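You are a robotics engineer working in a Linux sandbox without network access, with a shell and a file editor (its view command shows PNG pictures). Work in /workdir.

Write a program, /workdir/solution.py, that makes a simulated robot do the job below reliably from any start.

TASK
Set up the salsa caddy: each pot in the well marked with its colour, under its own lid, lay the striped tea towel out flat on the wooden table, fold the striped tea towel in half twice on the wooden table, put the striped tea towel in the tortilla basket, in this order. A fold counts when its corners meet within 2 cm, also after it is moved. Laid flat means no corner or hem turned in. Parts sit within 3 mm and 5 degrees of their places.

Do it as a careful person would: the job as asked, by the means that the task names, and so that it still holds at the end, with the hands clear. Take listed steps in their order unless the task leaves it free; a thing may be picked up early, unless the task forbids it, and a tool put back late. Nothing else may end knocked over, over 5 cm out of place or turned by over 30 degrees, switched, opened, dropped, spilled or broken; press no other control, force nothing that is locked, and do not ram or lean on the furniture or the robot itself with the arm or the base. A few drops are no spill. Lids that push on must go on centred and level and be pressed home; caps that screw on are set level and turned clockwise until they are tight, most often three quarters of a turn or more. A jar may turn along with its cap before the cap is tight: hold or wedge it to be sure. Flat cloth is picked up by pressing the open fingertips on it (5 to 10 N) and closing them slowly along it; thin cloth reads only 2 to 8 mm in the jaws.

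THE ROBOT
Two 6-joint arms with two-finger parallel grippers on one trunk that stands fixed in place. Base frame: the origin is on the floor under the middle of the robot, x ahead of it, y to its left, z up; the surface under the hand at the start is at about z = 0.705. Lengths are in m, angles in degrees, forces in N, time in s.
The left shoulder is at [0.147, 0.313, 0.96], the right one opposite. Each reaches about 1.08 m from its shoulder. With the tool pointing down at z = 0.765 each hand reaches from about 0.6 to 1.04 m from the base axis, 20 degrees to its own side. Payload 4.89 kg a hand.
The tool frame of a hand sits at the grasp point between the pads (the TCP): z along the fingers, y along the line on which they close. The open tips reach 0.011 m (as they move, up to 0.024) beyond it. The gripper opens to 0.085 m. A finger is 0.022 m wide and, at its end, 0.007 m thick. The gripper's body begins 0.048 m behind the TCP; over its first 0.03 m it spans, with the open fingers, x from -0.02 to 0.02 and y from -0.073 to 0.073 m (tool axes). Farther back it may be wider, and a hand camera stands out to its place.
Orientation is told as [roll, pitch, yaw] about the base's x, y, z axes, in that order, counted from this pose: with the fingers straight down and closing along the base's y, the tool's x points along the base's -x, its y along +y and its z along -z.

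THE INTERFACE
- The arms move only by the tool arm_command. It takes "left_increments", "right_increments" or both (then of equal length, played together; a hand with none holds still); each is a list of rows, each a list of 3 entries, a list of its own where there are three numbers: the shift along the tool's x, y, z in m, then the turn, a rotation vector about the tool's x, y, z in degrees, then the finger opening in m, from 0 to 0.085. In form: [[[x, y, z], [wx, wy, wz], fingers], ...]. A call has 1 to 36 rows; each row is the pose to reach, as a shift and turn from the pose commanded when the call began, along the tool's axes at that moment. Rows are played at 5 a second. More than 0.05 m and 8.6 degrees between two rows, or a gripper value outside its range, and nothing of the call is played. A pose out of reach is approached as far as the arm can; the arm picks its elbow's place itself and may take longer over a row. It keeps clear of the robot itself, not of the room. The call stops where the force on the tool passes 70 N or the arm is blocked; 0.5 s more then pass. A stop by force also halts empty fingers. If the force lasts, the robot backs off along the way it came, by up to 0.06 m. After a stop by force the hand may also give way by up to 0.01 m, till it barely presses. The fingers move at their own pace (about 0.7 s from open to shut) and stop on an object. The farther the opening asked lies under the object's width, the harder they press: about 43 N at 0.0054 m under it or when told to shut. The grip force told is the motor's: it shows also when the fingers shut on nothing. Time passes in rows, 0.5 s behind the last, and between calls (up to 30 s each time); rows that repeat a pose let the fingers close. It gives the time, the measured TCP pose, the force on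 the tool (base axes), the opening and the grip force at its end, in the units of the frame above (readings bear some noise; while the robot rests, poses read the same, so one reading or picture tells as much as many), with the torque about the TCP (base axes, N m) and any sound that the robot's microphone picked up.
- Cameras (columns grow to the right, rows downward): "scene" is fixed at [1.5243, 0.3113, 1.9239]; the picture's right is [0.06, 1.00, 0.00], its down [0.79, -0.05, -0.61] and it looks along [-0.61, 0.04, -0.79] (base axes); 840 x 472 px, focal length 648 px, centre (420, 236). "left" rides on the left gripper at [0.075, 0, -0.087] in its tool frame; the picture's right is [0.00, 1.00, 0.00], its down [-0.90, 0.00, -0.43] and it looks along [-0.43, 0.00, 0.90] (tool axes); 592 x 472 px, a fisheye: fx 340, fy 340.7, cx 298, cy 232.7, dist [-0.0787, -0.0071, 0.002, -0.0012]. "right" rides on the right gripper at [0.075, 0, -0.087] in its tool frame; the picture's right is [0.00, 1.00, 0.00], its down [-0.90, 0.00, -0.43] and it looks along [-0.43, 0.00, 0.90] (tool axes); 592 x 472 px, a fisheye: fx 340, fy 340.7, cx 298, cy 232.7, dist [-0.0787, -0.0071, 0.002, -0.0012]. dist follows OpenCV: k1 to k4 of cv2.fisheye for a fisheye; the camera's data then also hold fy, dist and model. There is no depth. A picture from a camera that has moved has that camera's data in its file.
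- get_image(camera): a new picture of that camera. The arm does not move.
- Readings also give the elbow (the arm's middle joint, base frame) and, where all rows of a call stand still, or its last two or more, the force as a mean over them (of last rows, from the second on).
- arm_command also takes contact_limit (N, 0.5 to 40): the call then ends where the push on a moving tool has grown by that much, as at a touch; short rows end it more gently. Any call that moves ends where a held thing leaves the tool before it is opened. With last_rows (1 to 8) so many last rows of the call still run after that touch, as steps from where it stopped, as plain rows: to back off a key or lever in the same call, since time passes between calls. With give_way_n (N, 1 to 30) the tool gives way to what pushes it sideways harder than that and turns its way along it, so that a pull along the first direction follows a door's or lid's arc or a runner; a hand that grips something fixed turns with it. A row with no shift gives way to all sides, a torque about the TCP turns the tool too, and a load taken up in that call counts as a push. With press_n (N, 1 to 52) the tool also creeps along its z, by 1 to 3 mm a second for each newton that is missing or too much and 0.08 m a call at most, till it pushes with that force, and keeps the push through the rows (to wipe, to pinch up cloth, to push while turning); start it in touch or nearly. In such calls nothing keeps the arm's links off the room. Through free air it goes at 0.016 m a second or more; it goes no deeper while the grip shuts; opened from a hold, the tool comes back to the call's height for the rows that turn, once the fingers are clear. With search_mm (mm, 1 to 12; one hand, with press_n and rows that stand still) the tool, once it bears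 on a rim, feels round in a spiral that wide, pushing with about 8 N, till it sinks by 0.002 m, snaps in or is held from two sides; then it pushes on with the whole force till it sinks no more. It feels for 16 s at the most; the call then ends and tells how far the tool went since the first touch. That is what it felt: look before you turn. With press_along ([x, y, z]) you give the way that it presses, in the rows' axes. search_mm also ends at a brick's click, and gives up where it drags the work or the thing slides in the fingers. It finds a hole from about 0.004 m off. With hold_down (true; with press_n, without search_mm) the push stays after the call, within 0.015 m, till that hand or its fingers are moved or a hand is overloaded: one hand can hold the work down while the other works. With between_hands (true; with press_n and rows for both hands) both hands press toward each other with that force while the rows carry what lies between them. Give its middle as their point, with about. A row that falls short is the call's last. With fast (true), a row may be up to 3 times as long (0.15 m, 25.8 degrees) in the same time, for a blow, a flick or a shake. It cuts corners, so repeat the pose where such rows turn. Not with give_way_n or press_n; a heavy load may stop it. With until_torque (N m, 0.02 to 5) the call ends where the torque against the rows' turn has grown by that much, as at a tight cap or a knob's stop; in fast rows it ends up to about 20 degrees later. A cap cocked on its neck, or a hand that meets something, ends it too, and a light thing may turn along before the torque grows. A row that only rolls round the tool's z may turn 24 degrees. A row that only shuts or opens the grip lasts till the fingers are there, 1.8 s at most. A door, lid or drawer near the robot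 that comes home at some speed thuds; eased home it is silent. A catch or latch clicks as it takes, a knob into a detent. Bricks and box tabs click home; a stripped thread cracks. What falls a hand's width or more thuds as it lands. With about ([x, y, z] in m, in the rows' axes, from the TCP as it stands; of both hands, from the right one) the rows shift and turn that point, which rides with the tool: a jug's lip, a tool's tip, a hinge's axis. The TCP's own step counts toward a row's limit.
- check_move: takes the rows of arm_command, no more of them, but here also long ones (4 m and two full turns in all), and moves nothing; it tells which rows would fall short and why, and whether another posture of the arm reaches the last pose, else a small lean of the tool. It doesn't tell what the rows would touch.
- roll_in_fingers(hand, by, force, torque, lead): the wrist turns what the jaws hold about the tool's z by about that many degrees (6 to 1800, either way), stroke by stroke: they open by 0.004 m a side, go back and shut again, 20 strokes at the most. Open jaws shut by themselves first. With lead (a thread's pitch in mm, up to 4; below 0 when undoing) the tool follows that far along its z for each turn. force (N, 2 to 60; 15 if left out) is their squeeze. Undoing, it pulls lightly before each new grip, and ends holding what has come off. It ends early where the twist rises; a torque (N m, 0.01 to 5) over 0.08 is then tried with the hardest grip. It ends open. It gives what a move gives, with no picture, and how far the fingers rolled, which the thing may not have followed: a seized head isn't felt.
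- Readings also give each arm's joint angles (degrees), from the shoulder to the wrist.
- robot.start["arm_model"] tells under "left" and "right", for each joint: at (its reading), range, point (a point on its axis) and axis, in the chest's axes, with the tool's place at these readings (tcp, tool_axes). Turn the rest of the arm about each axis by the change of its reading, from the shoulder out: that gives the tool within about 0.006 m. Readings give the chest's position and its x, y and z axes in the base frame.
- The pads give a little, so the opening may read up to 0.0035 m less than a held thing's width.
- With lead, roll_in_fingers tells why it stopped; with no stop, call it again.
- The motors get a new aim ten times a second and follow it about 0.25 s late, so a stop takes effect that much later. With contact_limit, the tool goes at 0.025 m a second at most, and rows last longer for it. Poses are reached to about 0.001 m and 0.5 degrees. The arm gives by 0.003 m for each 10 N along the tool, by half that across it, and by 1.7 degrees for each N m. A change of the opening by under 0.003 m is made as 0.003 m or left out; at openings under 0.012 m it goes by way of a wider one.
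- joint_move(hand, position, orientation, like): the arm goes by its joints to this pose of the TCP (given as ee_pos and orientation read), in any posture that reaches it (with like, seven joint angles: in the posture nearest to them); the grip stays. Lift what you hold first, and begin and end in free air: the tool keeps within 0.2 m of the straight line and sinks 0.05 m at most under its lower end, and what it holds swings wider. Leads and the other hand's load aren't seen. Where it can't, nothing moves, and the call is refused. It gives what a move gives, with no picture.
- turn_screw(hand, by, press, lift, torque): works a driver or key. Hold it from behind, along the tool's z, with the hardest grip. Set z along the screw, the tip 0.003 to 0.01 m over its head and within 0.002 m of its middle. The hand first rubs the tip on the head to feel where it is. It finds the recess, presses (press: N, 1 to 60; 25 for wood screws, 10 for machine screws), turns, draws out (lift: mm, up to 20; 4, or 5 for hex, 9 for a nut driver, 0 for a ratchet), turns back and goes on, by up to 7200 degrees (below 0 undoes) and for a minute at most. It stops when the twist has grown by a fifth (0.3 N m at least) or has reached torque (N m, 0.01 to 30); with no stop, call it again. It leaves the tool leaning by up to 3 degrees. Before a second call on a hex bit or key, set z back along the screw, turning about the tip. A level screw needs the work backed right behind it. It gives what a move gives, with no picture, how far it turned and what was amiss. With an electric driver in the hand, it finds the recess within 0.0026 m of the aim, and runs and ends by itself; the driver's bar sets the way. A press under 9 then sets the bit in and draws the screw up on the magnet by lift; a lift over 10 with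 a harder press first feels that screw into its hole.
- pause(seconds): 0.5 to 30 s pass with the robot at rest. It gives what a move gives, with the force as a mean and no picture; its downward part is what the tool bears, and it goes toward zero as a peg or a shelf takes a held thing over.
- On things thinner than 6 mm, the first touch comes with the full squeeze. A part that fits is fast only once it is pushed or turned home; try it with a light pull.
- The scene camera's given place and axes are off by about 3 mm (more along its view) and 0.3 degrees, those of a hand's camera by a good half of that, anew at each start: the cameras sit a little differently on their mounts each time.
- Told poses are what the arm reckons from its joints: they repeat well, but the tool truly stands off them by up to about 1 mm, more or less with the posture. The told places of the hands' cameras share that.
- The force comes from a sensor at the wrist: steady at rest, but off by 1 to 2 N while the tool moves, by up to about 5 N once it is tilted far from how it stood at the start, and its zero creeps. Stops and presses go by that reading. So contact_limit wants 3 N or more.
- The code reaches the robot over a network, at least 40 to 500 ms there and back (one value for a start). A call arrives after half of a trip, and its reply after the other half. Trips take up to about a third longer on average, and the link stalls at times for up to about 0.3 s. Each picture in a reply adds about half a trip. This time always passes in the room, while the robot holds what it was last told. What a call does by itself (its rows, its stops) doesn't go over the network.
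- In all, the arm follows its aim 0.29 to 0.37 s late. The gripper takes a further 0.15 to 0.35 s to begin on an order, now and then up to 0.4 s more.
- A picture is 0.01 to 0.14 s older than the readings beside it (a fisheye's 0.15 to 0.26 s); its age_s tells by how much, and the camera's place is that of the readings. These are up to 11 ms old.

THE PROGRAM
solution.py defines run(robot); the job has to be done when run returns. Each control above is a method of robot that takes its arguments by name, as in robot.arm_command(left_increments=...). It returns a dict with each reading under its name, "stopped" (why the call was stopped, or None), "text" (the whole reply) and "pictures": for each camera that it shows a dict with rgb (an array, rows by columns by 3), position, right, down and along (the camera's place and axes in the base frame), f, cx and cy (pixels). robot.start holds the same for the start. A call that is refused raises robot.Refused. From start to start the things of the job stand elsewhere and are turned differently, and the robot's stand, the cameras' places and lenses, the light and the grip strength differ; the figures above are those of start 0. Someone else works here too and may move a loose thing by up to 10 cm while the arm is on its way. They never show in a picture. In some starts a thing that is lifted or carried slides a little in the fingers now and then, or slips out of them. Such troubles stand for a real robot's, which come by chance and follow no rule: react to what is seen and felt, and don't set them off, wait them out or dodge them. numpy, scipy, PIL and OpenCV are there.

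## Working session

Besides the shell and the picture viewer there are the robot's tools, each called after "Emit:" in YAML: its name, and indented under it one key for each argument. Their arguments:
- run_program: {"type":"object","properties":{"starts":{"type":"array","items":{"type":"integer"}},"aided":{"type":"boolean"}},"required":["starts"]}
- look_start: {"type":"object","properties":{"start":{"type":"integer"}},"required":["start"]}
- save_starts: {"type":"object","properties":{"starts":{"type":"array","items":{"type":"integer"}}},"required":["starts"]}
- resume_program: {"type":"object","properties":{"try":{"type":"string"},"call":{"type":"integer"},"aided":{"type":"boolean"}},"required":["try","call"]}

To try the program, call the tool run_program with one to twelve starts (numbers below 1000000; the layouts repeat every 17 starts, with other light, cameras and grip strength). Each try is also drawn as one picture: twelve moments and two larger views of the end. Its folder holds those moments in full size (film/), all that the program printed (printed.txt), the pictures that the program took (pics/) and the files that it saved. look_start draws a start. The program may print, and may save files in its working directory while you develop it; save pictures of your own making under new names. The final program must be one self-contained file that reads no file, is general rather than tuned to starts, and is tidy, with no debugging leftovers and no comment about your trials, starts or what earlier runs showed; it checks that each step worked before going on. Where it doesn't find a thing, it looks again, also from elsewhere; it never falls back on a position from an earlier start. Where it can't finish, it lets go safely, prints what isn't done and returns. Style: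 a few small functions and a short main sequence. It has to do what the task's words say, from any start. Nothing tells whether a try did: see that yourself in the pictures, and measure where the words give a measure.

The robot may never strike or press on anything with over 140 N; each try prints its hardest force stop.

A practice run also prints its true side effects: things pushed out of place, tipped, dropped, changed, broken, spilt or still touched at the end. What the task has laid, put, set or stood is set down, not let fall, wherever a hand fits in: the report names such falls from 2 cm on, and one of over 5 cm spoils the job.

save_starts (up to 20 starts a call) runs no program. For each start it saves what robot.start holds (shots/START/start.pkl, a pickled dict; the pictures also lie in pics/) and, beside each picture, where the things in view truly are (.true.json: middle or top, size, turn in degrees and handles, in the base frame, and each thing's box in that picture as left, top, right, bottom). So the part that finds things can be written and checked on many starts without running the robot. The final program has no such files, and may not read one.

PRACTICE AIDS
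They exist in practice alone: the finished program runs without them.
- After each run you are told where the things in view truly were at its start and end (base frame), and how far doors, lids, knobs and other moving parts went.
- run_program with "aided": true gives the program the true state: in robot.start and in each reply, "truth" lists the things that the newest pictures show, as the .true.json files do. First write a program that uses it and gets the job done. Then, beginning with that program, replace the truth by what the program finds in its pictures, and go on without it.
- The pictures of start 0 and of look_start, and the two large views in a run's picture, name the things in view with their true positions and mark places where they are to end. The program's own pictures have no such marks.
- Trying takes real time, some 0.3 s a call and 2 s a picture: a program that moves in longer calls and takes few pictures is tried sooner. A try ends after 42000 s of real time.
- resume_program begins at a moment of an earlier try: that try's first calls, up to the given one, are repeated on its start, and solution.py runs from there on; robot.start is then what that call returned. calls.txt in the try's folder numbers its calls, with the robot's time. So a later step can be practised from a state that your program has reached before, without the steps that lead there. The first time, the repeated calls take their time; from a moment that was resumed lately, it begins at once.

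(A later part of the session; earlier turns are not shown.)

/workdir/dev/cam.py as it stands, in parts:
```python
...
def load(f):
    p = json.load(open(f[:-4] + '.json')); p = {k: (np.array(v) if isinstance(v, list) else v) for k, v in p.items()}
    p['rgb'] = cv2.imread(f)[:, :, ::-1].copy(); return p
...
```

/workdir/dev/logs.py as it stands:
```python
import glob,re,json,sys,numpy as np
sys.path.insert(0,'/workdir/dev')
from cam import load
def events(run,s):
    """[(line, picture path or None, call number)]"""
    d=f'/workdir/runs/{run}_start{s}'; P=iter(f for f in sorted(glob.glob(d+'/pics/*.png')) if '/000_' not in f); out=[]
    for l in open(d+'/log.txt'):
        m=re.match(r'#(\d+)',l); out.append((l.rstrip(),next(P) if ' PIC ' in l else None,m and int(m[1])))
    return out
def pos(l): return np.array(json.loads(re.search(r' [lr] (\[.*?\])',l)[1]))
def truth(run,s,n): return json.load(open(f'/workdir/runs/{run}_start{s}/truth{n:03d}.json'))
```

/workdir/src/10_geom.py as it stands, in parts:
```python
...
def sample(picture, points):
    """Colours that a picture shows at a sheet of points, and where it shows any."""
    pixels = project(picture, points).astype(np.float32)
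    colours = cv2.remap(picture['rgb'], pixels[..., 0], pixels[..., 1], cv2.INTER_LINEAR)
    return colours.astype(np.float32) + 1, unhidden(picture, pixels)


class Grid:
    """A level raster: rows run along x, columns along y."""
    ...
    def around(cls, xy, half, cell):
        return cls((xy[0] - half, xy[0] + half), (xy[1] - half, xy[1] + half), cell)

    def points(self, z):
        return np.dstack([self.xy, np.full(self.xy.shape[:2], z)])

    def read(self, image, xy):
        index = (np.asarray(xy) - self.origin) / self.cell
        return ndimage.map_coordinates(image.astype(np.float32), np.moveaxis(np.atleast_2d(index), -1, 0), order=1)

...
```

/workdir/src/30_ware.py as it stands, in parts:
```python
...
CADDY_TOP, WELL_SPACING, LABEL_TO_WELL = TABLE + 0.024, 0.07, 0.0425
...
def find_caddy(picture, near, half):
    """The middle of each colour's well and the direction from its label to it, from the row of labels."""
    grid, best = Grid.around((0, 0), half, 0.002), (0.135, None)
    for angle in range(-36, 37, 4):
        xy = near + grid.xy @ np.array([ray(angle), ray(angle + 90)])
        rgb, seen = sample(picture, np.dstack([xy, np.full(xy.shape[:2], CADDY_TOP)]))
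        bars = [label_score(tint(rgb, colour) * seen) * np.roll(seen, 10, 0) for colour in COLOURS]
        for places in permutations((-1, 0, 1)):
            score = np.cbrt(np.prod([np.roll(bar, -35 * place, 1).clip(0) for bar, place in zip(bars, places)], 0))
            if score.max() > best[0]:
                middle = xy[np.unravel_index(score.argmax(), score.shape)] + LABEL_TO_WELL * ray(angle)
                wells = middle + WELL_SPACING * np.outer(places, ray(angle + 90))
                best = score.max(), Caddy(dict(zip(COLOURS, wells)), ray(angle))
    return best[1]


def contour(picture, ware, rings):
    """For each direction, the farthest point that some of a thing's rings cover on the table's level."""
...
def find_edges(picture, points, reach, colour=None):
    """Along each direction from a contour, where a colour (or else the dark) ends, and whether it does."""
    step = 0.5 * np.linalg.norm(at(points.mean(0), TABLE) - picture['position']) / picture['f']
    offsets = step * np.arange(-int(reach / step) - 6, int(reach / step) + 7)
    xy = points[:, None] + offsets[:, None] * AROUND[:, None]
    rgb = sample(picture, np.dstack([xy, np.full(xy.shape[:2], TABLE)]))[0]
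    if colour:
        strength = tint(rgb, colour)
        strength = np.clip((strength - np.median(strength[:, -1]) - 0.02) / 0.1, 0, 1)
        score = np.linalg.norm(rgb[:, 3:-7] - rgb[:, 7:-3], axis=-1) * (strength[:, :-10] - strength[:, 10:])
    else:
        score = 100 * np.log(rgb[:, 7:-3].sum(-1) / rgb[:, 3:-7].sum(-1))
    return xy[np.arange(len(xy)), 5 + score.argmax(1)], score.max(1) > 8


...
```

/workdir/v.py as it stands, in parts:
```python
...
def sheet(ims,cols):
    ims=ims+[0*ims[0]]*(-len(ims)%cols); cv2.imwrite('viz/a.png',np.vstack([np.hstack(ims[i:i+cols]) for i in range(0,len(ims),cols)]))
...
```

Emit:
run_program:
  starts: [34,35,36,37,38,39,40,41,43,46,47,49]
  aided: true

```text
start 34: the program ran to its end; ended at 322 s after 145 calls; force stops 0; side effects: none; picture: runs/013_start34/film.png
truly, at the start (base frame, m): salsa pot middle [0.709, 0.655, 0.738], turned 2.0 degrees; salsa lid middle [0.626, 0.592, 0.728], turned -94.0 degrees; salsa pot middle [0.727, 0.568, 0.738], turned 96.0 degrees; salsa lid middle [0.638, 0.796, 0.728], turned -56.0 degrees; salsa pot middle [0.729, 0.808, 0.735], turned -21.0 degrees; salsa lid middle [0.632, 0.678, 0.728], turned -94.0 degrees; striped tea towel middle [0.561, 0.314, 0.73], its own corners [[0.536, 0.28, 0.706], [0.52, 0.426, 0.706], [0.589, 0.386, 0.706], [0.626, 0.153, 0.706]], 23% lying open; wooden table top [0.736, 0.014, 0.705], turned 0.0 degrees; tortilla basket top [0.87, 0.339, 0.709], turned -99.0 degrees; teal gym shorts middle [0.52, -0.133, 0.74], its own corners (two of the hem, then the upper outer ends) [[0.569, -0.144, 0.706], [0.564, -0.027, 0.706], [0.453, -0.014, 0.71], [0.43, -0.162, 0.707]], the middle of its top edge [0.499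, -0.056, 0.706], 18% lying open; salsa caddy middle [0.517, 0.67, 0.717], turned -90.0 degrees; coffee mill crank middle [0.74, -0.187, 0.903], turned to 0.0 degrees (shut 0.0, open 360.0); coffee mill drawer middle [0.718, -0.12, 0.737], slid to 0.0 (shut 0.0, open 0.075); coffee mill middle [0.74, -0.12, 0.788], turned -90.0 degrees; salsa pot board middle [0.68, 0.675, 0.709], turned -94.0 degrees
truly, at the end (base frame, m): salsa pot middle [0.709, 0.655, 0.738], turned 2.0 degrees; salsa lid middle [0.626, 0.592, 0.728], turned -94.0 degrees; salsa pot middle [0.727, 0.568, 0.738], turned 96.0 degrees; salsa lid middle [0.638, 0.796, 0.728], turned -56.0 degrees; salsa pot middle [0.729, 0.808, 0.735], turned -21.0 degrees; salsa lid middle [0.632, 0.678, 0.728], turned -94.0 degrees; striped tea towel middle [0.859, 0.299, 0.724], its own corners [[0.896, 0.229, 0.713], [0.917, 0.219, 0.71], [0.748, 0.259, 0.712], [0.872, 0.189, 0.709]], 28% lying open; wooden table top [0.736, 0.014, 0.705], turned 0.0 degrees; tortilla basket top [0.88, 0.335, 0.709], turned -90.0 degrees; coffee mill crank middle [0.74, -0.187, 0.903], turned to 0.0 degrees (shut 0.0, open 360.0); tortilla basket middle [0.88, 0.335, 0.725], turned -90.0 degrees; teal gym shorts middle [0.52, -0.133, 0.74], its own corners (two of the hem, then the upper outer ends) [[0.569, -0.144, 0.706], [0.564, -0.027, 0.706], [0.453, -0.014, 0.71], [0.43, -0.162, 0.707]], the middle of its top edge [0.499, -0.056, 0.706], 18% lying open; coffee mill middle [0.74, -0.12, 0.788], turned -90.0 degrees; coffee mill drawer middle [0.718, -0.12, 0.737], slid to 0.0 (shut 0.0, open 0.075); mug middle [0.694, -0.281, 0.751], turned 150.0 degrees
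truly, parts that move: coffee mill crank turns from 0 (shut) to 360 (open) degrees: 0 at the start, 0 to 0 on the way, 0 at the end; coffee mill drawer slides from 0 (shut) to 75 (open) mm: 0 at the start, 0 to 0 on the way, 0 at the end
flat 97 0.98; FOLD1 113 [8, 6]; FOLD2 129 [9, 17, 8, 14, 17, 14]; STOWED 145 [47, 174, 23, 142, 151, 54];

start 35: the program ran to its end; ended at 340 s after 145 calls; force stops 0; side effects: taco towel is still touched; picture: runs/013_start35/film.png
truly, at the start (base frame, m): salsa pot middle [0.835, 0.53, 0.738], turned -90.0 degrees; salsa lid middle [0.746, 0.4, 0.727], turned 36.0 degrees; salsa pot middle [0.835, 0.444, 0.738], turned -90.0 degrees; salsa lid middle [0.752, 0.609, 0.728], turned -80.0 degrees; salsa pot middle [0.835, 0.616, 0.738], turned -90.0 degrees; salsa lid middle [0.739, 0.53, 0.728], turned -90.0 degrees; striped tea towel middle [0.657, 0.198, 0.732], its own corners [[0.635, 0.168, 0.706], [0.633, 0.309, 0.706], [0.696, 0.272, 0.726], [0.679, 0.057, 0.706]], 18% lying open; wooden table top [0.836, -0.136, 0.705], turned 0.0 degrees; tortilla basket top [0.961, 0.187, 0.709], turned -96.0 degrees; salsa caddy middle [0.617, 0.52, 0.717], turned -90.0 degrees; teal gym shorts middle [0.62, -0.283, 0.74], its own corners (two of the hem, then the upper outer ends) [[0.669, -0.294, 0.706], [0.664, -0.177, 0.706], [0.553, -0.164, 0.71], [0.53, -0.312, 0.707]], the middle of its top edge [0.599, -0.206, 0.706], 18% lying open; coffee mill crank middle [0.84, -0.337, 0.903], turned to 0.0 degrees (shut 0.0, open 360.0); salsa pot board middle [0.787, 0.53, 0.709], turned -90.0 degrees
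truly, at the end (base frame, m): salsa pot middle [0.835, 0.53, 0.738], turned -90.0 degrees; salsa lid middle [0.746, 0.4, 0.727], turned 36.0 degrees; salsa pot middle [0.835, 0.444, 0.738], turned -90.0 degrees; salsa lid middle [0.752, 0.609, 0.728], turned -80.0 degrees; salsa pot middle [0.835, 0.616, 0.738], turned -90.0 degrees; salsa lid middle [0.739, 0.53, 0.728], turned -90.0 degrees; striped tea towel middle [0.677, 0.243, 0.725], its own corners [[0.658, 0.162, 0.706], [0.664, 0.235, 0.706], [0.747, 0.166, 0.706], [0.619, 0.197, 0.706]], 21% lying open; wooden table top [0.836, -0.136, 0.705], turned 0.0 degrees; tortilla basket top [0.973, 0.183, 0.709], turned -90.0 degrees; tortilla basket middle [0.973, 0.183, 0.725], turned -90.0 degrees; salsa pot board middle [0.787, 0.53, 0.709], turned -90.0 degrees; salsa caddy middle [0.617, 0.52, 0.717], turned -90.0 degrees; coffee pad middle [0.95, -0.175, 0.723], turned 0.0 degrees; coffee pad middle [0.95, -0.175, 0.711], turned 0.0 degrees
truly, parts that move: coffee mill crank turns from 0 (shut) to 360 (open) degrees: 0 at the start, 0 to 0 on the way, 0 at the end; coffee mill drawer slides from 0 (shut) to 75 (open) mm: 0 at the start, 0 to 0 on the way, 0 at the end
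GIVE UP TimeUp()

start 36: the program ran to its end; ended at 298 s after 138 calls; force stops 0; side effects: taco towel is still touched; picture: runs/013_start36/film.png
truly, at the start (base frame, m): salsa pot middle [0.735, 0.63, 0.738], turned -90.0 degrees; salsa lid middle [0.639, 0.544, 0.728], turned -90.0 degrees; salsa pot middle [0.716, 0.495, 0.735], turned -168.0 degrees; salsa lid middle [0.637, 0.769, 0.725], turned -113.0 degrees; salsa pot middle [0.755, 0.721, 0.738], turned -54.0 degrees; salsa lid middle [0.624, 0.647, 0.728], turned -161.0 degrees; striped tea towel middle [0.65, 0.265, 0.735], its own corners [[0.64, 0.231, 0.706], [0.638, 0.375, 0.711], [0.686, 0.345, 0.716], [0.655, 0.111, 0.706]], 19% lying open; wooden table top [0.736, -0.036, 0.705], turned 0.0 degrees; tortilla basket top [0.828, 0.291, 0.709], turned -85.0 degrees; salsa caddy middle [0.517, 0.62, 0.717], turned -90.0 degrees; teal gym shorts middle [0.52, -0.183, 0.74], its own corners (two of the hem, then the upper outer ends) [[0.569, -0.194, 0.706], [0.564, -0.077, 0.706], [0.453, -0.064, 0.71], [0.43, -0.212, 0.707]], the middle of its top edge [0.499, -0.106, 0.706], 18% lying open; coffee mill crank middle [0.74, -0.237, 0.903], turned to 0.0 degrees (shut 0.0, open 360.0); coffee mill drawer middle [0.718, -0.17, 0.737], slid to 0.0 (shut 0.0, open 0.075); coffee mill middle [0.74, -0.17, 0.788], turned -90.0 degrees; salsa pot board middle [0.687, 0.63, 0.709], turned -90.0 degrees
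truly, at the end (base frame, m): salsa pot middle [0.735, 0.63, 0.738], turned -90.0 degrees; salsa lid middle [0.639, 0.544, 0.728], turned -90.0 degrees; salsa pot middle [0.716, 0.495, 0.735], turned -168.0 degrees; salsa lid middle [0.637, 0.769, 0.725], turned -113.0 degrees; salsa pot middle [0.755, 0.721, 0.738], turned -54.0 degrees; salsa lid middle [0.624, 0.647, 0.728], turned -161.0 degrees; striped tea towel middle [0.571, 0.228, 0.995], its own corners [[0.61, 0.066, 0.893], [0.549, 0.436, 0.998], [0.617, 0.399, 0.937], [0.588, 0.017, 1.039]], 30% lying open; wooden table top [0.736, -0.036, 0.705], turned 0.0 degrees; tortilla basket top [0.862, 0.288, 0.709], turned -90.0 degrees; coffee mill crank middle [0.74, -0.237, 0.903], turned to 0.0 degrees (shut 0.0, open 360.0); teal gym shorts middle [0.52, -0.183, 0.74], its own corners (two of the hem, then the upper outer ends) [[0.569, -0.194, 0.706], [0.564, -0.077, 0.706], [0.453, -0.064, 0.71], [0.43, -0.212, 0.707]], the middle of its top edge [0.499, -0.106, 0.706], 18% lying open; salsa caddy middle [0.517, 0.62, 0.717], turned -90.0 degrees; coffee mill middle [0.74, -0.17, 0.788], turned -90.0 degrees; coffee mill drawer middle [0.718, -0.17, 0.737], slid to 0.0 (shut 0.0, open 0.075)
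truly, parts that move: coffee mill crank turns from 0 (shut) to 360 (open) degrees: 0 at the start, 0 to 0 on the way, 0 at the end; coffee mill drawer slides from 0 (shut) to 75 (open) mm: 0 at the start, 0 to 0 on the way, 0 at the end
GIVE UP TimeUp()

start 37: the program ran to its end; ended at 338 s after 139 calls; force stops 0; side effects: taco towel is still touched; picture: runs/013_start37/film.png
truly, at the start (base frame, m): salsa pot middle [0.844, 0.578, 0.738], turned -93.0 degrees; salsa lid middle [0.744, 0.497, 0.728], turned -93.0 degrees; salsa pot middle [0.824, 0.488, 0.738], turned 5.0 degrees; salsa lid middle [0.769, 0.674, 0.728], turned -80.0 degrees; salsa pot middle [0.849, 0.664, 0.738], turned -93.0 degrees; salsa lid middle [0.729, 0.573, 0.728], turned 91.0 degrees; striped tea towel middle [0.715, 0.18, 0.733], its own corners [[0.696, 0.145, 0.706], [0.665, 0.281, 0.706], [0.729, 0.262, 0.711], [0.722, 0.032, 0.706]], 22% lying open; wooden table top [0.836, -0.087, 0.705], turned 0.0 degrees; tortilla basket top [0.944, 0.252, 0.709], turned -80.0 degrees; teal gym shorts middle [0.62, -0.233, 0.74], its own corners (two of the hem, then the upper outer ends) [[0.669, -0.244, 0.706], [0.664, -0.127, 0.706], [0.553, -0.114, 0.71], [0.53, -0.262, 0.707]], the middle of its top edge [0.599, -0.156, 0.706], 18% lying open; coffee mill crank middle [0.84, -0.287, 0.903], turned to 0.0 degrees (shut 0.0, open 360.0); coffee mill middle [0.84, -0.22, 0.788], turned -90.0 degrees; coffee mill drawer middle [0.818, -0.22, 0.737], slid to 0.0 (shut 0.0, open 0.075); salsa caddy middle [0.617, 0.57, 0.717], turned -90.0 degrees; coffee pad middle [0.95, -0.125, 0.723], turned 0.0 degrees; coffee pad middle [0.95, -0.125, 0.711], turned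 0.0 degrees
truly, at the end (base frame, m): salsa pot middle [0.844, 0.578, 0.738], turned -93.0 degrees; salsa lid middle [0.744, 0.497, 0.728], turned -93.0 degrees; salsa pot middle [0.824, 0.488, 0.738], turned 5.0 degrees; salsa lid middle [0.769, 0.674, 0.728], turned -80.0 degrees; salsa pot middle [0.849, 0.664, 0.738], turned -93.0 degrees; salsa lid middle [0.729, 0.573, 0.728], turned 91.0 degrees; striped tea towel middle [0.653, 0.176, 0.707], its own corners [[0.509, -0.044, 0.707], [0.511, 0.392, 0.706], [0.797, 0.394, 0.706], [0.76, -0.003, 0.706]], 91% lying open; wooden table top [0.836, -0.087, 0.705], turned 0.0 degrees; tortilla basket top [0.973, 0.254, 0.709], turned -90.0 degrees; salsa caddy middle [0.617, 0.57, 0.717], turned -90.0 degrees; teal gym shorts middle [0.62, -0.233, 0.74], its own corners (two of the hem, then the upper outer ends) [[0.669, -0.244, 0.706], [0.664, -0.127, 0.706], [0.553, -0.114, 0.71], [0.53, -0.262, 0.707]], the middle of its top edge [0.599, -0.156, 0.706], 18% lying open; salsa pot board middle [0.797, 0.581, 0.709], turned -93.0 degrees; coffee mill drawer middle [0.818, -0.22, 0.737], slid to 0.0 (shut 0.0, open 0.075); coffee mill middle [0.84, -0.22, 0.788], turned -90.0 degrees; coffee pad middle [0.95, -0.125, 0.723], turned 0.0 degrees; coffee pad middle [0.95, -0.125, 0.711], turned 0.0 degrees
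truly, parts that move: coffee mill crank turns from 0 (shut) to 360 (open) degrees: 0 at the start, 0 to 0 on the way, 0 at the end; coffee mill drawer slides from 0 (shut) to 75 (open) mm: 0 at the start, 0 to 0 on the way, 0 at the end
flat 133 0.97; GIVE UP TimeUp()

start 38: the program ran to its end; ended at 317 s after 146 calls; force stops 0; side effects: none; picture: runs/013_start38/film.png
truly, at the start (base frame, m): salsa pot middle [0.785, 0.58, 0.738], turned -90.0 degrees; salsa lid middle [0.689, 0.494, 0.728], turned -90.0 degrees; salsa pot middle [0.785, 0.494, 0.738], turned -90.0 degrees; salsa lid middle [0.661, 0.715, 0.725], turned 174.0 degrees; salsa pot middle [0.788, 0.656, 0.738], turned -117.0 degrees; salsa lid middle [0.689, 0.58, 0.728], turned -90.0 degrees; striped tea towel middle [0.706, 0.189, 0.733], its own corners [[0.687, 0.161, 0.706], [0.684, 0.311, 0.706], [0.757, 0.246, 0.725], [0.712, 0.014, 0.706]], 20% lying open; wooden table top [0.786, -0.087, 0.705], turned 0.0 degrees; tortilla basket top [0.892, 0.253, 0.709], turned -99.0 degrees; teal gym shorts middle [0.57, -0.233, 0.74], its own corners (two of the hem, then the upper outer ends) [[0.619, -0.244, 0.706], [0.614, -0.127, 0.706], [0.503, -0.114, 0.71], [0.48, -0.262, 0.707]], the middle of its top edge [0.549, -0.156, 0.706], 18% lying open; coffee mill crank middle [0.79, -0.287, 0.903], turned to 0.0 degrees (shut 0.0, open 360.0); coffee mill middle [0.79, -0.22, 0.788], turned -90.0 degrees; coffee mill drawer middle [0.768, -0.22, 0.737], slid to 0.0 (shut 0.0, open 0.075); salsa caddy middle [0.567, 0.57, 0.717], turned -90.0 degrees; coffee pad middle [0.9, -0.125, 0.723], turned 0.0 degrees; coffee pad middle [0.9, -0.125, 0.711], turned 0.0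 degrees
truly, at the end (base frame, m): salsa pot middle [0.785, 0.58, 0.738], turned -90.0 degrees; salsa lid middle [0.689, 0.494, 0.728], turned -90.0 degrees; salsa pot middle [0.785, 0.494, 0.738], turned -90.0 degrees; salsa lid middle [0.661, 0.715, 0.725], turned 174.0 degrees; salsa pot middle [0.788, 0.656, 0.738], turned -117.0 degrees; salsa lid middle [0.689, 0.58, 0.728], turned -90.0 degrees; striped tea towel middle [0.573, 0.169, 0.708], its own corners [[0.646, 0.389, 0.707], [0.645, -0.04, 0.716], [0.642, -0.051, 0.706], [0.642, 0.385, 0.706]], 51% lying open; wooden table top [0.786, -0.087, 0.705], turned 0.0 degrees; tortilla basket top [0.932, 0.256, 0.709], turned -91.0 degrees; salsa caddy middle [0.567, 0.57, 0.717], turned -90.0 degrees; teal gym shorts middle [0.57, -0.233, 0.74], its own corners (two of the hem, then the upper outer ends) [[0.619, -0.244, 0.706], [0.614, -0.126, 0.706], [0.503, -0.114, 0.71], [0.48, -0.262, 0.707]], the middle of its top edge [0.549, -0.156, 0.706], 18% lying open; salsa pot board middle [0.737, 0.58, 0.709], turned -90.0 degrees; coffee mill drawer middle [0.768, -0.22, 0.737], slid to 0.0 (shut 0.0, open 0.075); coffee mill middle [0.79, -0.22, 0.788], turned -90.0 degrees; coffee pad middle [0.9, -0.125, 0.723], turned 0.0 degrees; coffee pad middle [0.9, -0.125, 0.711], turned 0.0 degrees
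truly, parts that move: coffee mill crank turns from 0 (shut) to 360 (open) degrees: 0 at the start, 0 to 0 on the way, 0 at the end; coffee mill drawer slides from 0 (shut) to 75 (open) mm: 0 at the start, 0 to 0 on the way, 0 at the end
flat 133 0.98; GIVE UP TimeUp()

start 39: the program ran to its end; ended at 219 s after 106 calls; force stops 0; side effects: none; picture: runs/013_start39/film.png
truly, at the start (base frame, m): salsa pot middle [0.668, 0.537, 0.738], turned 88.0 degrees; salsa lid middle [0.574, 0.394, 0.726], turned -50.0 degrees; salsa pot middle [0.686, 0.415, 0.738], turned -78.0 degrees; salsa lid middle [0.568, 0.658, 0.726], turned 167.0 degrees; salsa pot middle [0.668, 0.665, 0.736], turned 127.0 degrees; salsa lid middle [0.57, 0.539, 0.728], turned -133.0 degrees; striped tea towel middle [0.519, 0.18, 0.73], its own corners [[0.504, 0.141, 0.706], [0.494, 0.3, 0.706], [0.535, 0.242, 0.706], [0.531, 0.019, 0.706]], 22% lying open; wooden table top [0.686, -0.136, 0.705], turned 0.0 degrees; tortilla basket top [0.79, 0.19, 0.709], turned -87.0 degrees; salsa caddy middle [0.467, 0.52, 0.717], turned -90.0 degrees; salsa pot board middle [0.635, 0.531, 0.709], turned -87.0 degrees; coffee mill crank middle [0.69, -0.337, 0.903], turned to 0.0 degrees (shut 0.0, open 360.0); tortilla basket middle [0.79, 0.19, 0.725], turned -87.0 degrees
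truly, at the end (base frame, m): salsa pot middle [0.668, 0.537, 0.738], turned 88.0 degrees; salsa lid middle [0.574, 0.394, 0.726], turned -50.0 degrees; salsa pot middle [0.686, 0.415, 0.738], turned -78.0 degrees; salsa lid middle [0.568, 0.658, 0.726], turned 167.0 degrees; salsa pot middle [0.668, 0.665, 0.736], turned 127.0 degrees; salsa lid middle [0.57, 0.539, 0.728], turned -133.0 degrees; striped tea towel middle [0.804, 0.156, 0.725], its own corners [[0.721, 0.017, 0.746], [0.682, 0.062, 0.727], [0.915, 0.085, 0.71], [0.877, 0.088, 0.712]], 30% lying open; wooden table top [0.686, -0.136, 0.705], turned 0.0 degrees; tortilla basket top [0.824, 0.185, 0.709], turned -90.0 degrees; coffee mill crank middle [0.69, -0.337, 0.903], turned to 0.0 degrees (shut 0.0, open 360.0); tortilla basket middle [0.824, 0.185, 0.725], turned -90.0 degrees; teal gym shorts middle [0.47, -0.283, 0.74], its own corners (two of the hem, then the upper outer ends) [[0.519, -0.294, 0.706], [0.514, -0.177, 0.706], [0.403, -0.164, 0.71], [0.38, -0.312, 0.707]], the middle of its top edge [0.449, -0.206, 0.706], 18% lying open; coffee mill middle [0.69, -0.27, 0.788], turned -90.0 degrees; coffee mill drawer middle [0.668, -0.27, 0.737], slid to 0.0 (shut 0.0, open 0.075); mug middle [0.644, -0.431, 0.751], turned 150.0 degrees
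truly, parts that move: coffee mill crank turns from 0 (shut) to 360 (open) degrees: 0 at the start, 0 to 0 on the way, 0 at the end; coffee mill drawer slides from 0 (shut) to 75 (open) mm: 0 at the start, 0 to 0 on the way, 0 at the end
flat 58 0.97; FOLD1 74 [10, 8]; FOLD2 90 [11, 14, 6, 7, 8, 15]; STOWED 106 [175, 235, 63, 38, 209, 197];

start 40: the program ran to its end; ended at 295 s after 145 calls; force stops 0; side effects: taco towel is still touched; picture: runs/013_start40/film.png
truly, at the start (base frame, m): salsa pot middle [0.737, 0.612, 0.738], turned -93.0 degrees; salsa lid middle [0.643, 0.516, 0.728], turned -67.0 degrees; salsa pot middle [0.748, 0.507, 0.738], turned 168.0 degrees; salsa lid middle [0.652, 0.727, 0.728], turned -26.0 degrees; salsa pot middle [0.752, 0.727, 0.738], turned 32.0 degrees; salsa lid middle [0.658, 0.635, 0.728], turned -1.0 degrees; striped tea towel middle [0.627, 0.284, 0.729], its own corners [[0.61, 0.241, 0.706], [0.643, 0.396, 0.712], [0.658, 0.333, 0.706], [0.609, 0.143, 0.706]], 20% lying open; wooden table top [0.736, -0.036, 0.705], turned 0.0 degrees; tortilla basket top [0.842, 0.288, 0.709], turned -78.0 degrees; salsa caddy middle [0.517, 0.62, 0.717], turned -90.0 degrees; salsa pot board middle [0.689, 0.615, 0.709], turned -93.0 degrees; teal gym shorts middle [0.52, -0.183, 0.74], its own corners (two of the hem, then the upper outer ends) [[0.569, -0.194, 0.706], [0.564, -0.077, 0.706], [0.453, -0.064, 0.71], [0.43, -0.212, 0.707]], the middle of its top edge [0.499, -0.106, 0.706], 18% lying open; coffee mill drawer middle [0.718, -0.17, 0.737], slid to 0.0 (shut 0.0, open 0.075); coffee mill crank middle [0.74, -0.237, 0.903], turned to 0.0 degrees (shut 0.0, open 360.0); coffee mill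 middle [0.74, -0.17, 0.788], turned -90.0 degrees
truly, at the end (base frame, m): salsa pot middle [0.737, 0.612, 0.738], turned -93.0 degrees; salsa lid middle [0.643, 0.516, 0.728], turned -67.0 degrees; salsa pot middle [0.748, 0.507, 0.738], turned 168.0 degrees; salsa lid middle [0.652, 0.727, 0.728], turned -26.0 degrees; salsa pot middle [0.752, 0.727, 0.738], turned 32.0 degrees; salsa lid middle [0.658, 0.635, 0.728], turned -1.0 degrees; striped tea towel middle [0.574, 0.217, 0.945], its own corners [[0.557, 0.009, 0.802], [0.584, 0.425, 0.808], [0.524, 0.402, 1.039], [0.533, 0.027, 1.055]], 20% lying open; wooden table top [0.736, -0.036, 0.705], turned 0.0 degrees; tortilla basket top [0.87, 0.287, 0.709], turned -90.0 degrees; coffee mill crank middle [0.74, -0.237, 0.903], turned to 0.0 degrees (shut 0.0, open 360.0); teal gym shorts middle [0.52, -0.183, 0.74], its own corners (two of the hem, then the upper outer ends) [[0.569, -0.194, 0.706], [0.563, -0.075, 0.706], [0.452, -0.063, 0.708], [0.43, -0.212, 0.707]], the middle of its top edge [0.499, -0.106, 0.706], 18% lying open; salsa caddy middle [0.517, 0.62, 0.717], turned -90.0 degrees; coffee mill middle [0.74, -0.17, 0.788], turned -90.0 degrees; coffee mill drawer middle [0.718, -0.17, 0.737], slid to 0.0 (shut 0.0, open 0.075)
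truly, parts that move: coffee mill drawer slides from 0 (shut) to 75 (open) mm: 0 at the start, 0 to 0 on the way, 0 at the end; coffee mill crank turns from 0 (shut) to 360 (open) degrees: 0 at the start, 0 to 0 on the way, 0 at the end
GIVE UP TimeUp()

start 41: the program ran to its end; ended at 383 s after 178 calls; force stops 2, the hardest at 70 N; side effects: taco towel is still touched; picture: runs/013_start41/film.png
truly, at the start (base frame, m): salsa pot middle [0.735, 0.63, 0.738], turned -90.0 degrees; salsa lid middle [0.677, 0.514, 0.728], turned 101.0 degrees; salsa pot middle [0.757, 0.524, 0.738], turned -99.0 degrees; salsa lid middle [0.65, 0.721, 0.728], turned -100.0 degrees; salsa pot middle [0.734, 0.727, 0.738], turned 57.0 degrees; salsa lid middle [0.619, 0.637, 0.728], turned -12.0 degrees; striped tea towel middle [0.596, 0.256, 0.73], its own corners [[0.599, 0.232, 0.706], [0.556, 0.372, 0.706], [0.637, 0.335, 0.706], [0.606, 0.098, 0.706]], 21% lying open; wooden table top [0.736, -0.036, 0.705], turned 0.0 degrees; tortilla basket top [0.828, 0.291, 0.709], turned -82.0 degrees; coffee mill crank middle [0.74, -0.237, 0.903], turned to 0.0 degrees (shut 0.0, open 360.0); teal gym shorts middle [0.52, -0.183, 0.74], its own corners (two of the hem, then the upper outer ends) [[0.569, -0.194, 0.706], [0.564, -0.077, 0.706], [0.453, -0.064, 0.71], [0.43, -0.212, 0.707]], the middle of its top edge [0.499, -0.106, 0.706], 18% lying open; coffee mill middle [0.74, -0.17, 0.788], turned -90.0 degrees; coffee mill drawer middle [0.718, -0.17, 0.737], slid to 0.0 (shut 0.0, open 0.075); salsa caddy middle [0.517, 0.62, 0.717], turned -90.0 degrees; coffee pad middle [0.85, -0.075, 0.723], turned 0.0 degrees; coffee pad middle [0.85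, -0.075, 0.711], turned 0.0 degrees
truly, at the end (base frame, m): salsa pot middle [0.735, 0.63, 0.738], turned -90.0 degrees; salsa lid middle [0.677, 0.514, 0.728], turned 101.0 degrees; salsa pot middle [0.757, 0.524, 0.738], turned -99.0 degrees; salsa lid middle [0.65, 0.721, 0.728], turned -100.0 degrees; salsa pot middle [0.734, 0.727, 0.738], turned 57.0 degrees; salsa lid middle [0.619, 0.637, 0.728], turned -12.0 degrees; striped tea towel middle [0.847, 0.126, 0.826], its own corners [[0.915, 0.123, 0.749], [0.918, 0.132, 0.754], [0.709, 0.168, 0.706], [0.857, 0.043, 0.709]], 15% lying open; wooden table top [0.736, -0.036, 0.705], turned 0.0 degrees; tortilla basket top [0.862, 0.279, 0.709], turned -89.0 degrees; coffee mill crank middle [0.74, -0.237, 0.903], turned to 0.0 degrees (shut 0.0, open 360.0); coffee dripper middle [0.957, -0.128, 0.864], turned 170.0 degrees; tortilla basket middle [0.862, 0.279, 0.725], turned -89.0 degrees; coffee pad middle [0.85, -0.075, 0.723], turned 0.0 degrees; teal gym shorts middle [0.52, -0.183, 0.74], its own corners (two of the hem, then the upper outer ends) [[0.569, -0.194, 0.706], [0.564, -0.077, 0.706], [0.453, -0.064, 0.71], [0.43, -0.212, 0.707]], the middle of its top edge [0.499, -0.106, 0.706], 18% lying open; coffee pad middle [0.85, -0.075, 0.711], turned 0.0 degrees; coffee carafe middle [0.954, -0.127, 0.763], turned 170.0 degrees
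truly, parts that move: coffee mill crank turns from 0 (shut) to 360 (open) degrees: 0 at the start, 0 to 0 on the way, 0 at the end; coffee mill drawer slides from 0 (shut) to 75 (open) mm: 0 at the start, 0 to 0 on the way, 0 at the end
flat 136 0.99; FOLD1 152 [51, 14]; FOLD2 168 [230, 149, 7, 76, 156, 223]; GIVE UP TimeUp()

start 43: the program ran to its end; ended at 309 s after 151 calls; force stops 0; side effects: taco towel is still touched; picture: runs/013_start43/film.png
truly, at the start (base frame, m): salsa pot middle [0.786, 0.537, 0.738], turned -91.0 degrees; salsa lid middle [0.669, 0.428, 0.728], turned 15.0 degrees; salsa pot middle [0.794, 0.42, 0.738], turned -109.0 degrees; salsa lid middle [0.68, 0.649, 0.728], turned -58.0 degrees; salsa pot middle [0.776, 0.634, 0.738], turned -45.0 degrees; salsa lid middle [0.69, 0.538, 0.728], turned -91.0 degrees; striped tea towel middle [0.68, 0.192, 0.728], its own corners [[0.654, 0.154, 0.706], [0.657, 0.307, 0.706], [0.726, 0.266, 0.706], [0.72, 0.028, 0.706]], 23% lying open; wooden table top [0.786, -0.136, 0.705], turned 0.0 degrees; tortilla basket top [0.886, 0.213, 0.709], turned -87.0 degrees; salsa caddy middle [0.567, 0.52, 0.717], turned -90.0 degrees; teal gym shorts middle [0.57, -0.283, 0.74], its own corners (two of the hem, then the upper outer ends) [[0.619, -0.294, 0.706], [0.614, -0.177, 0.706], [0.503, -0.164, 0.71], [0.48, -0.312, 0.707]], the middle of its top edge [0.549, -0.206, 0.706], 18% lying open; salsa pot board middle [0.738, 0.537, 0.709], turned -91.0 degrees; coffee mill crank middle [0.79, -0.337, 0.903], turned to 0.0 degrees (shut 0.0, open 360.0); coffee mill drawer middle [0.768, -0.27, 0.737], slid to 0.0 (shut 0.0, open 0.075); coffee mill middle [0.79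, -0.27, 0.788], turned -90.0 degrees
truly, at the end (base frame, m): salsa pot middle [0.786, 0.537, 0.738], turned -91.0 degrees; salsa lid middle [0.669, 0.428, 0.728], turned 15.0 degrees; salsa pot middle [0.794, 0.42, 0.738], turned -109.0 degrees; salsa lid middle [0.68, 0.649, 0.728], turned -58.0 degrees; salsa pot middle [0.776, 0.634, 0.738], turned -45.0 degrees; salsa lid middle [0.69, 0.538, 0.728], turned -91.0 degrees; striped tea towel middle [0.579, 0.12, 0.708], its own corners [[0.653, -0.083, 0.71], [0.653, 0.32, 0.71], [0.649, 0.328, 0.709], [0.647, -0.084, 0.706]], 47% lying open; wooden table top [0.786, -0.136, 0.705], turned 0.0 degrees; tortilla basket top [0.92, 0.21, 0.709], turned -90.0 degrees; tortilla basket middle [0.92, 0.21, 0.725], turned -90.0 degrees; coffee pad middle [0.9, -0.175, 0.723], turned 0.0 degrees; coffee pad middle [0.9, -0.175, 0.711], turned 0.0 degrees; salsa caddy middle [0.567, 0.52, 0.717], turned -90.0 degrees; teal gym shorts middle [0.57, -0.283, 0.74], its own corners (two of the hem, then the upper outer ends) [[0.619, -0.294, 0.706], [0.614, -0.177, 0.706], [0.503, -0.164, 0.71], [0.48, -0.312, 0.707]], the middle of its top edge [0.549, -0.206, 0.706], 18% lying open; coffee mill drawer middle [0.768, -0.27, 0.737], slid to 0.0 (shut 0.0, open 0.075); coffee mill middle [0.79, -0.27, 0.788], turned -90.0 degrees
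truly, parts that move: coffee mill crank turns from 0 (shut) to 360 (open) degrees: 0 at the start, 0 to 0 on the way, 0 at the end; coffee mill drawer slides from 0 (shut) to 75 (open) mm: 0 at the start, 0 to 0 on the way, 0 at the end
flat 129 0.98; FOLD1 145 [8, 8]; GIVE UP TimeUp()

start 46: the program ran to its end; ended at 26 s after 15 calls; force stops 0; side effects: none; picture: runs/013_start46/film.png
truly, at the start (base frame, m): salsa pot middle [0.785, 0.615, 0.738], turned 134.0 degrees; salsa lid middle [0.668, 0.45, 0.726], turned 179.0 degrees; salsa pot middle [0.78, 0.519, 0.738], turned -5.0 degrees; salsa lid middle [0.689, 0.666, 0.728], turned -90.0 degrees; salsa pot middle [0.793, 0.7, 0.738], turned -11.0 degrees; salsa lid middle [0.689, 0.58, 0.728], turned -90.0 degrees; striped tea towel middle [0.6, 0.228, 0.731], its own corners [[0.593, 0.192, 0.706], [0.56, 0.331, 0.706], [0.618, 0.31, 0.706], [0.618, 0.078, 0.706]], 19% lying open; wooden table top [0.786, -0.087, 0.705], turned 0.0 degrees; tortilla basket top [0.889, 0.25, 0.709], turned -84.0 degrees; salsa caddy middle [0.567, 0.57, 0.717], turned -90.0 degrees; coffee mill crank middle [0.79, -0.287, 0.903], turned to 0.0 degrees (shut 0.0, open 360.0); teal gym shorts middle [0.57, -0.233, 0.74], its own corners (two of the hem, then the upper outer ends) [[0.619, -0.244, 0.706], [0.614, -0.127, 0.706], [0.503, -0.114, 0.71], [0.48, -0.262, 0.707]], the middle of its top edge [0.549, -0.156, 0.706], 18% lying open; coffee mill middle [0.79, -0.22, 0.788], turned -90.0 degrees; coffee mill drawer middle [0.768, -0.22, 0.737], slid to 0.0 (shut 0.0, open 0.075); salsa pot board middle [0.737, 0.58, 0.709], turned -90.0 degrees; coffee pad middle [0.9, -0.125, 0.723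], turned 0.0 degrees
truly, at the end (base frame, m): salsa pot middle [0.785, 0.615, 0.738], turned 134.0 degrees; salsa lid middle [0.668, 0.45, 0.726], turned 179.0 degrees; salsa pot middle [0.78, 0.519, 0.738], turned -5.0 degrees; salsa lid middle [0.689, 0.666, 0.728], turned -90.0 degrees; salsa pot middle [0.793, 0.7, 0.738], turned -11.0 degrees; salsa lid middle [0.689, 0.58, 0.728], turned -90.0 degrees; striped tea towel middle [0.6, 0.228, 0.731], its own corners [[0.593, 0.192, 0.706], [0.56, 0.331, 0.706], [0.618, 0.31, 0.706], [0.618, 0.078, 0.706]], 19% lying open; wooden table top [0.786, -0.087, 0.705], turned 0.0 degrees; tortilla basket top [0.889, 0.25, 0.709], turned -84.0 degrees; teal gym shorts middle [0.57, -0.233, 0.74], its own corners (two of the hem, then the upper outer ends) [[0.619, -0.244, 0.706], [0.614, -0.127, 0.706], [0.503, -0.114, 0.71], [0.48, -0.262, 0.707]], the middle of its top edge [0.549, -0.156, 0.706], 18% lying open; salsa pot board middle [0.737, 0.58, 0.709], turned -90.0 degrees; coffee mill crank middle [0.79, -0.287, 0.903], turned to 0.0 degrees (shut 0.0, open 360.0)
truly, parts that move: coffee mill crank turns from 0 (shut) to 360 (open) degrees: 0 at the start, 0 to 0 on the way, 0 at the end; coffee mill drawer slides from 0 (shut) to 75 (open) mm: 0 at the start, 0 to 0 on the way, 0 at the end
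GIVE UP GiveUp('the salsa caddy is not to be seen')

start 47: the program ran to its end; ended at 21 s after 15 calls; force stops 0; side effects: none; picture: runs/013_start47/film.png
truly, at the start (base frame, m): salsa pot middle [0.835, 0.58, 0.738], turned -90.0 degrees; salsa lid middle [0.714, 0.475, 0.728], turned 2.0 degrees; salsa pot middle [0.825, 0.442, 0.735], turned -44.0 degrees; salsa lid middle [0.739, 0.666, 0.728], turned -90.0 degrees; salsa pot middle [0.819, 0.721, 0.734], turned -65.0 degrees; salsa lid middle [0.739, 0.58, 0.728], turned -90.0 degrees; striped tea towel middle [0.678, 0.178, 0.731], its own corners [[0.668, 0.144, 0.706], [0.683, 0.3, 0.706], [0.707, 0.261, 0.723], [0.707, 0.021, 0.706]], 21% lying open; wooden table top [0.836, -0.087, 0.705], turned 0.0 degrees; tortilla basket top [0.938, 0.233, 0.709], turned -98.0 degrees; teal gym shorts middle [0.62, -0.233, 0.74], its own corners (two of the hem, then the upper outer ends) [[0.669, -0.244, 0.706], [0.664, -0.127, 0.706], [0.553, -0.114, 0.71], [0.53, -0.262, 0.707]], the middle of its top edge [0.599, -0.156, 0.706], 18% lying open; coffee mill crank middle [0.84, -0.287, 0.903], turned to 0.0 degrees (shut 0.0, open 360.0); coffee mill drawer middle [0.818, -0.22, 0.737], slid to 0.0 (shut 0.0, open 0.075); coffee mill middle [0.84, -0.22, 0.788], turned -90.0 degrees; coffee pad middle [0.95, -0.125, 0.723], turned 0.0 degrees; coffee pad middle [0.95, -0.125, 0.711], turned 0.0 degrees; mug middle [0.794, -0.381, 0.751], turned 150.0 degrees
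truly, at the end (base frame, m): salsa pot middle [0.835, 0.58, 0.738], turned -90.0 degrees; salsa lid middle [0.714, 0.475, 0.728], turned 2.0 degrees; salsa pot middle [0.825, 0.442, 0.735], turned -44.0 degrees; salsa lid middle [0.739, 0.666, 0.728], turned -90.0 degrees; salsa pot middle [0.819, 0.721, 0.734], turned -65.0 degrees; salsa lid middle [0.739, 0.58, 0.728], turned -90.0 degrees; striped tea towel middle [0.678, 0.178, 0.731], its own corners [[0.668, 0.144, 0.706], [0.683, 0.3, 0.706], [0.707, 0.261, 0.723], [0.707, 0.021, 0.706]], 21% lying open; wooden table top [0.836, -0.087, 0.705], turned 0.0 degrees; tortilla basket top [0.938, 0.233, 0.709], turned -98.0 degrees; salsa pot board middle [0.787, 0.58, 0.709], turned -90.0 degrees; teal gym shorts middle [0.62, -0.233, 0.74], its own corners (two of the hem, then the upper outer ends) [[0.669, -0.244, 0.706], [0.664, -0.127, 0.706], [0.553, -0.114, 0.71], [0.53, -0.262, 0.707]], the middle of its top edge [0.599, -0.156, 0.706], 18% lying open; salsa caddy middle [0.617, 0.57, 0.717], turned -90.0 degrees; coffee mill crank middle [0.84, -0.287, 0.903], turned to 0.0 degrees (shut 0.0, open 360.0)
truly, parts that move: coffee mill crank turns from 0 (shut) to 360 (open) degrees: 0 at the start, 0 to 0 on the way, 0 at the end; coffee mill drawer slides from 0 (shut) to 75 (open) mm: 0 at the start, 0 to 0 on the way, 0 at the end
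GIVE UP GiveUp('the salsa caddy is not to be seen')

start 49: the program ran to its end; ended at 358 s after 156 calls; force stops 0; side effects: taco towel is still touched; picture: runs/013_start49/film.png
truly, at the start (base frame, m): salsa pot middle [0.775, 0.627, 0.738], turned -92.0 degrees; salsa lid middle [0.676, 0.545, 0.728], turned -92.0 degrees; salsa pot middle [0.769, 0.525, 0.738], turned 1.0 degrees; salsa lid middle [0.665, 0.745, 0.728], turned -157.0 degrees; salsa pot middle [0.799, 0.768, 0.734], turned -102.0 degrees; salsa lid middle [0.706, 0.624, 0.728], turned -178.0 degrees; striped tea towel middle [0.653, 0.241, 0.73], its own corners [[0.636, 0.21, 0.706], [0.612, 0.354, 0.706], [0.7, 0.315, 0.706], [0.67, 0.085, 0.706]], 21% lying open; wooden table top [0.786, -0.036, 0.705], turned 0.0 degrees; tortilla basket top [0.89, 0.309, 0.709], turned -78.0 degrees; salsa caddy middle [0.567, 0.62, 0.717], turned -90.0 degrees; teal gym shorts middle [0.57, -0.183, 0.74], its own corners (two of the hem, then the upper outer ends) [[0.619, -0.194, 0.706], [0.614, -0.077, 0.706], [0.503, -0.064, 0.71], [0.48, -0.212, 0.707]], the middle of its top edge [0.549, -0.106, 0.706], 18% lying open; salsa pot board middle [0.727, 0.629, 0.709], turned -92.0 degrees; coffee mill crank middle [0.79, -0.237, 0.903], turned to 0.0 degrees (shut 0.0, open 360.0); coffee mill middle [0.79, -0.17, 0.788], turned -90.0 degrees; coffee mill drawer middle [0.768, -0.17, 0.737], slid to 0.0 (shut 0.0, open 0.075)
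truly, at the end (base frame, m): salsa pot middle [0.775, 0.627, 0.738], turned -92.0 degrees; salsa lid middle [0.676, 0.545, 0.728], turned -92.0 degrees; salsa pot middle [0.769, 0.525, 0.738], turned 1.0 degrees; salsa lid middle [0.665, 0.745, 0.728], turned -157.0 degrees; salsa pot middle [0.799, 0.768, 0.734], turned -102.0 degrees; salsa lid middle [0.706, 0.624, 0.728], turned -178.0 degrees; striped tea towel middle [0.565, 0.215, 0.708], its own corners [[0.623, 0.005, 0.707], [0.64, 0.414, 0.706], [0.645, 0.417, 0.711], [0.627, 0.036, 0.707]], 46% lying open; wooden table top [0.786, -0.036, 0.705], turned 0.0 degrees; tortilla basket top [0.924, 0.306, 0.709], turned -90.0 degrees; tortilla basket middle [0.924, 0.306, 0.725], turned -90.0 degrees; teal gym shorts middle [0.57, -0.183, 0.74], its own corners (two of the hem, then the upper outer ends) [[0.619, -0.194, 0.706], [0.614, -0.077, 0.706], [0.503, -0.064, 0.71], [0.48, -0.212, 0.707]], the middle of its top edge [0.549, -0.106, 0.706], 18% lying open; coffee pad middle [0.9, -0.075, 0.723], turned 0.0 degrees; coffee pad middle [0.9, -0.075, 0.711], turned 0.0 degrees; salsa caddy middle [0.567, 0.62, 0.717], turned -90.0 degrees; coffee mill drawer middle [0.768, -0.17, 0.737], slid to 0.0 (shut 0.0, open 0.075); coffee mill middle [0.79, -0.17, 0.788], turned -90.0 degrees
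truly, parts that move: coffee mill crank turns from 0 (shut) to 360 (open) degrees: 0 at the start, 0 to 0 on the way, 0 at the end; coffee mill drawer slides from 0 (shut) to 75 (open) mm: 0 at the start, 0 to 0 on the way, 0 at the end
flat 134 0.98; FOLD1 150 [31, 8]; GIVE UP TimeUp()
```

```bash
cd /workdir
cat > t6.py <<'E'
from v import *
src=open('src/30_ware.py').read().replace("    return best[1]\n\n\ndef contour","    return best\n\n\ndef contour").replace("(0.135, None)","(0.03, None)"); exec(src)
ims=[]
for s in (34,35,36,37,38,39,40,41,43,46,47,49):
    out=[]
    for l,p,n in events('013',s):
        if p and abs(load(p)['position'][2]-1.137)<.01 and n<6:
            c=[t for t in truth('013',s,n) if 'caddy' in t['name']]
            pic=load(p); near=np.array(pic['position'][:2])+(.075-.095,0)
            sc,cad=find_caddy(pic,near,.26)
            out.append((n,*np.round(1000*(np.mean(list(cad.wells.values()),0)-c[0]['centre'][:2]-(0.0075,0))).astype(int).tolist(),int(100*sc)) if cad else (n,))
            if s in (46,47,38) and n==3: ims.append(np.uint8(sample(pic,Grid.around(c[0]['centre'][:2],.13,.001).points(CADDY_TOP))[0]-1)[40:200,:260,::-1])
    print_(s,out,end='; ')
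sheet(ims,3)
E
python3 t6.py
```

```text
34 [(3, 0, -2, 29), (5, 0, -2, 29)]; 35 [(3, 2, -2, 29), (5, 4, -2, 30)]; 36 [(3, -3, 0, 29), (5, -2, 0, 30)]; 37 [(3, 0, 2, 28), (5, 0, 2, 30)]; 38 [(3, 0, 0, 29), (5, 0, 0, 29)]; 39 [(3, 2, -2, 27), (5, 2, -2, 27)]; 40 [(3, 2, 0, 23), (5, 5, 0, 21)]; 41 [(3, 0, -1, 26), (5, 3, 2, 26)]; 43 [(3, 2, -1, 30), (5, 3, 0, 30)]; 46 [(3, 1, 2, 10), (5, 1, 1, 10)]; 47 [(3, 144, 8, 4), (5,)]; 49 [(3, -2, -1, 28), (5, -1, -3, 29)]; 
```

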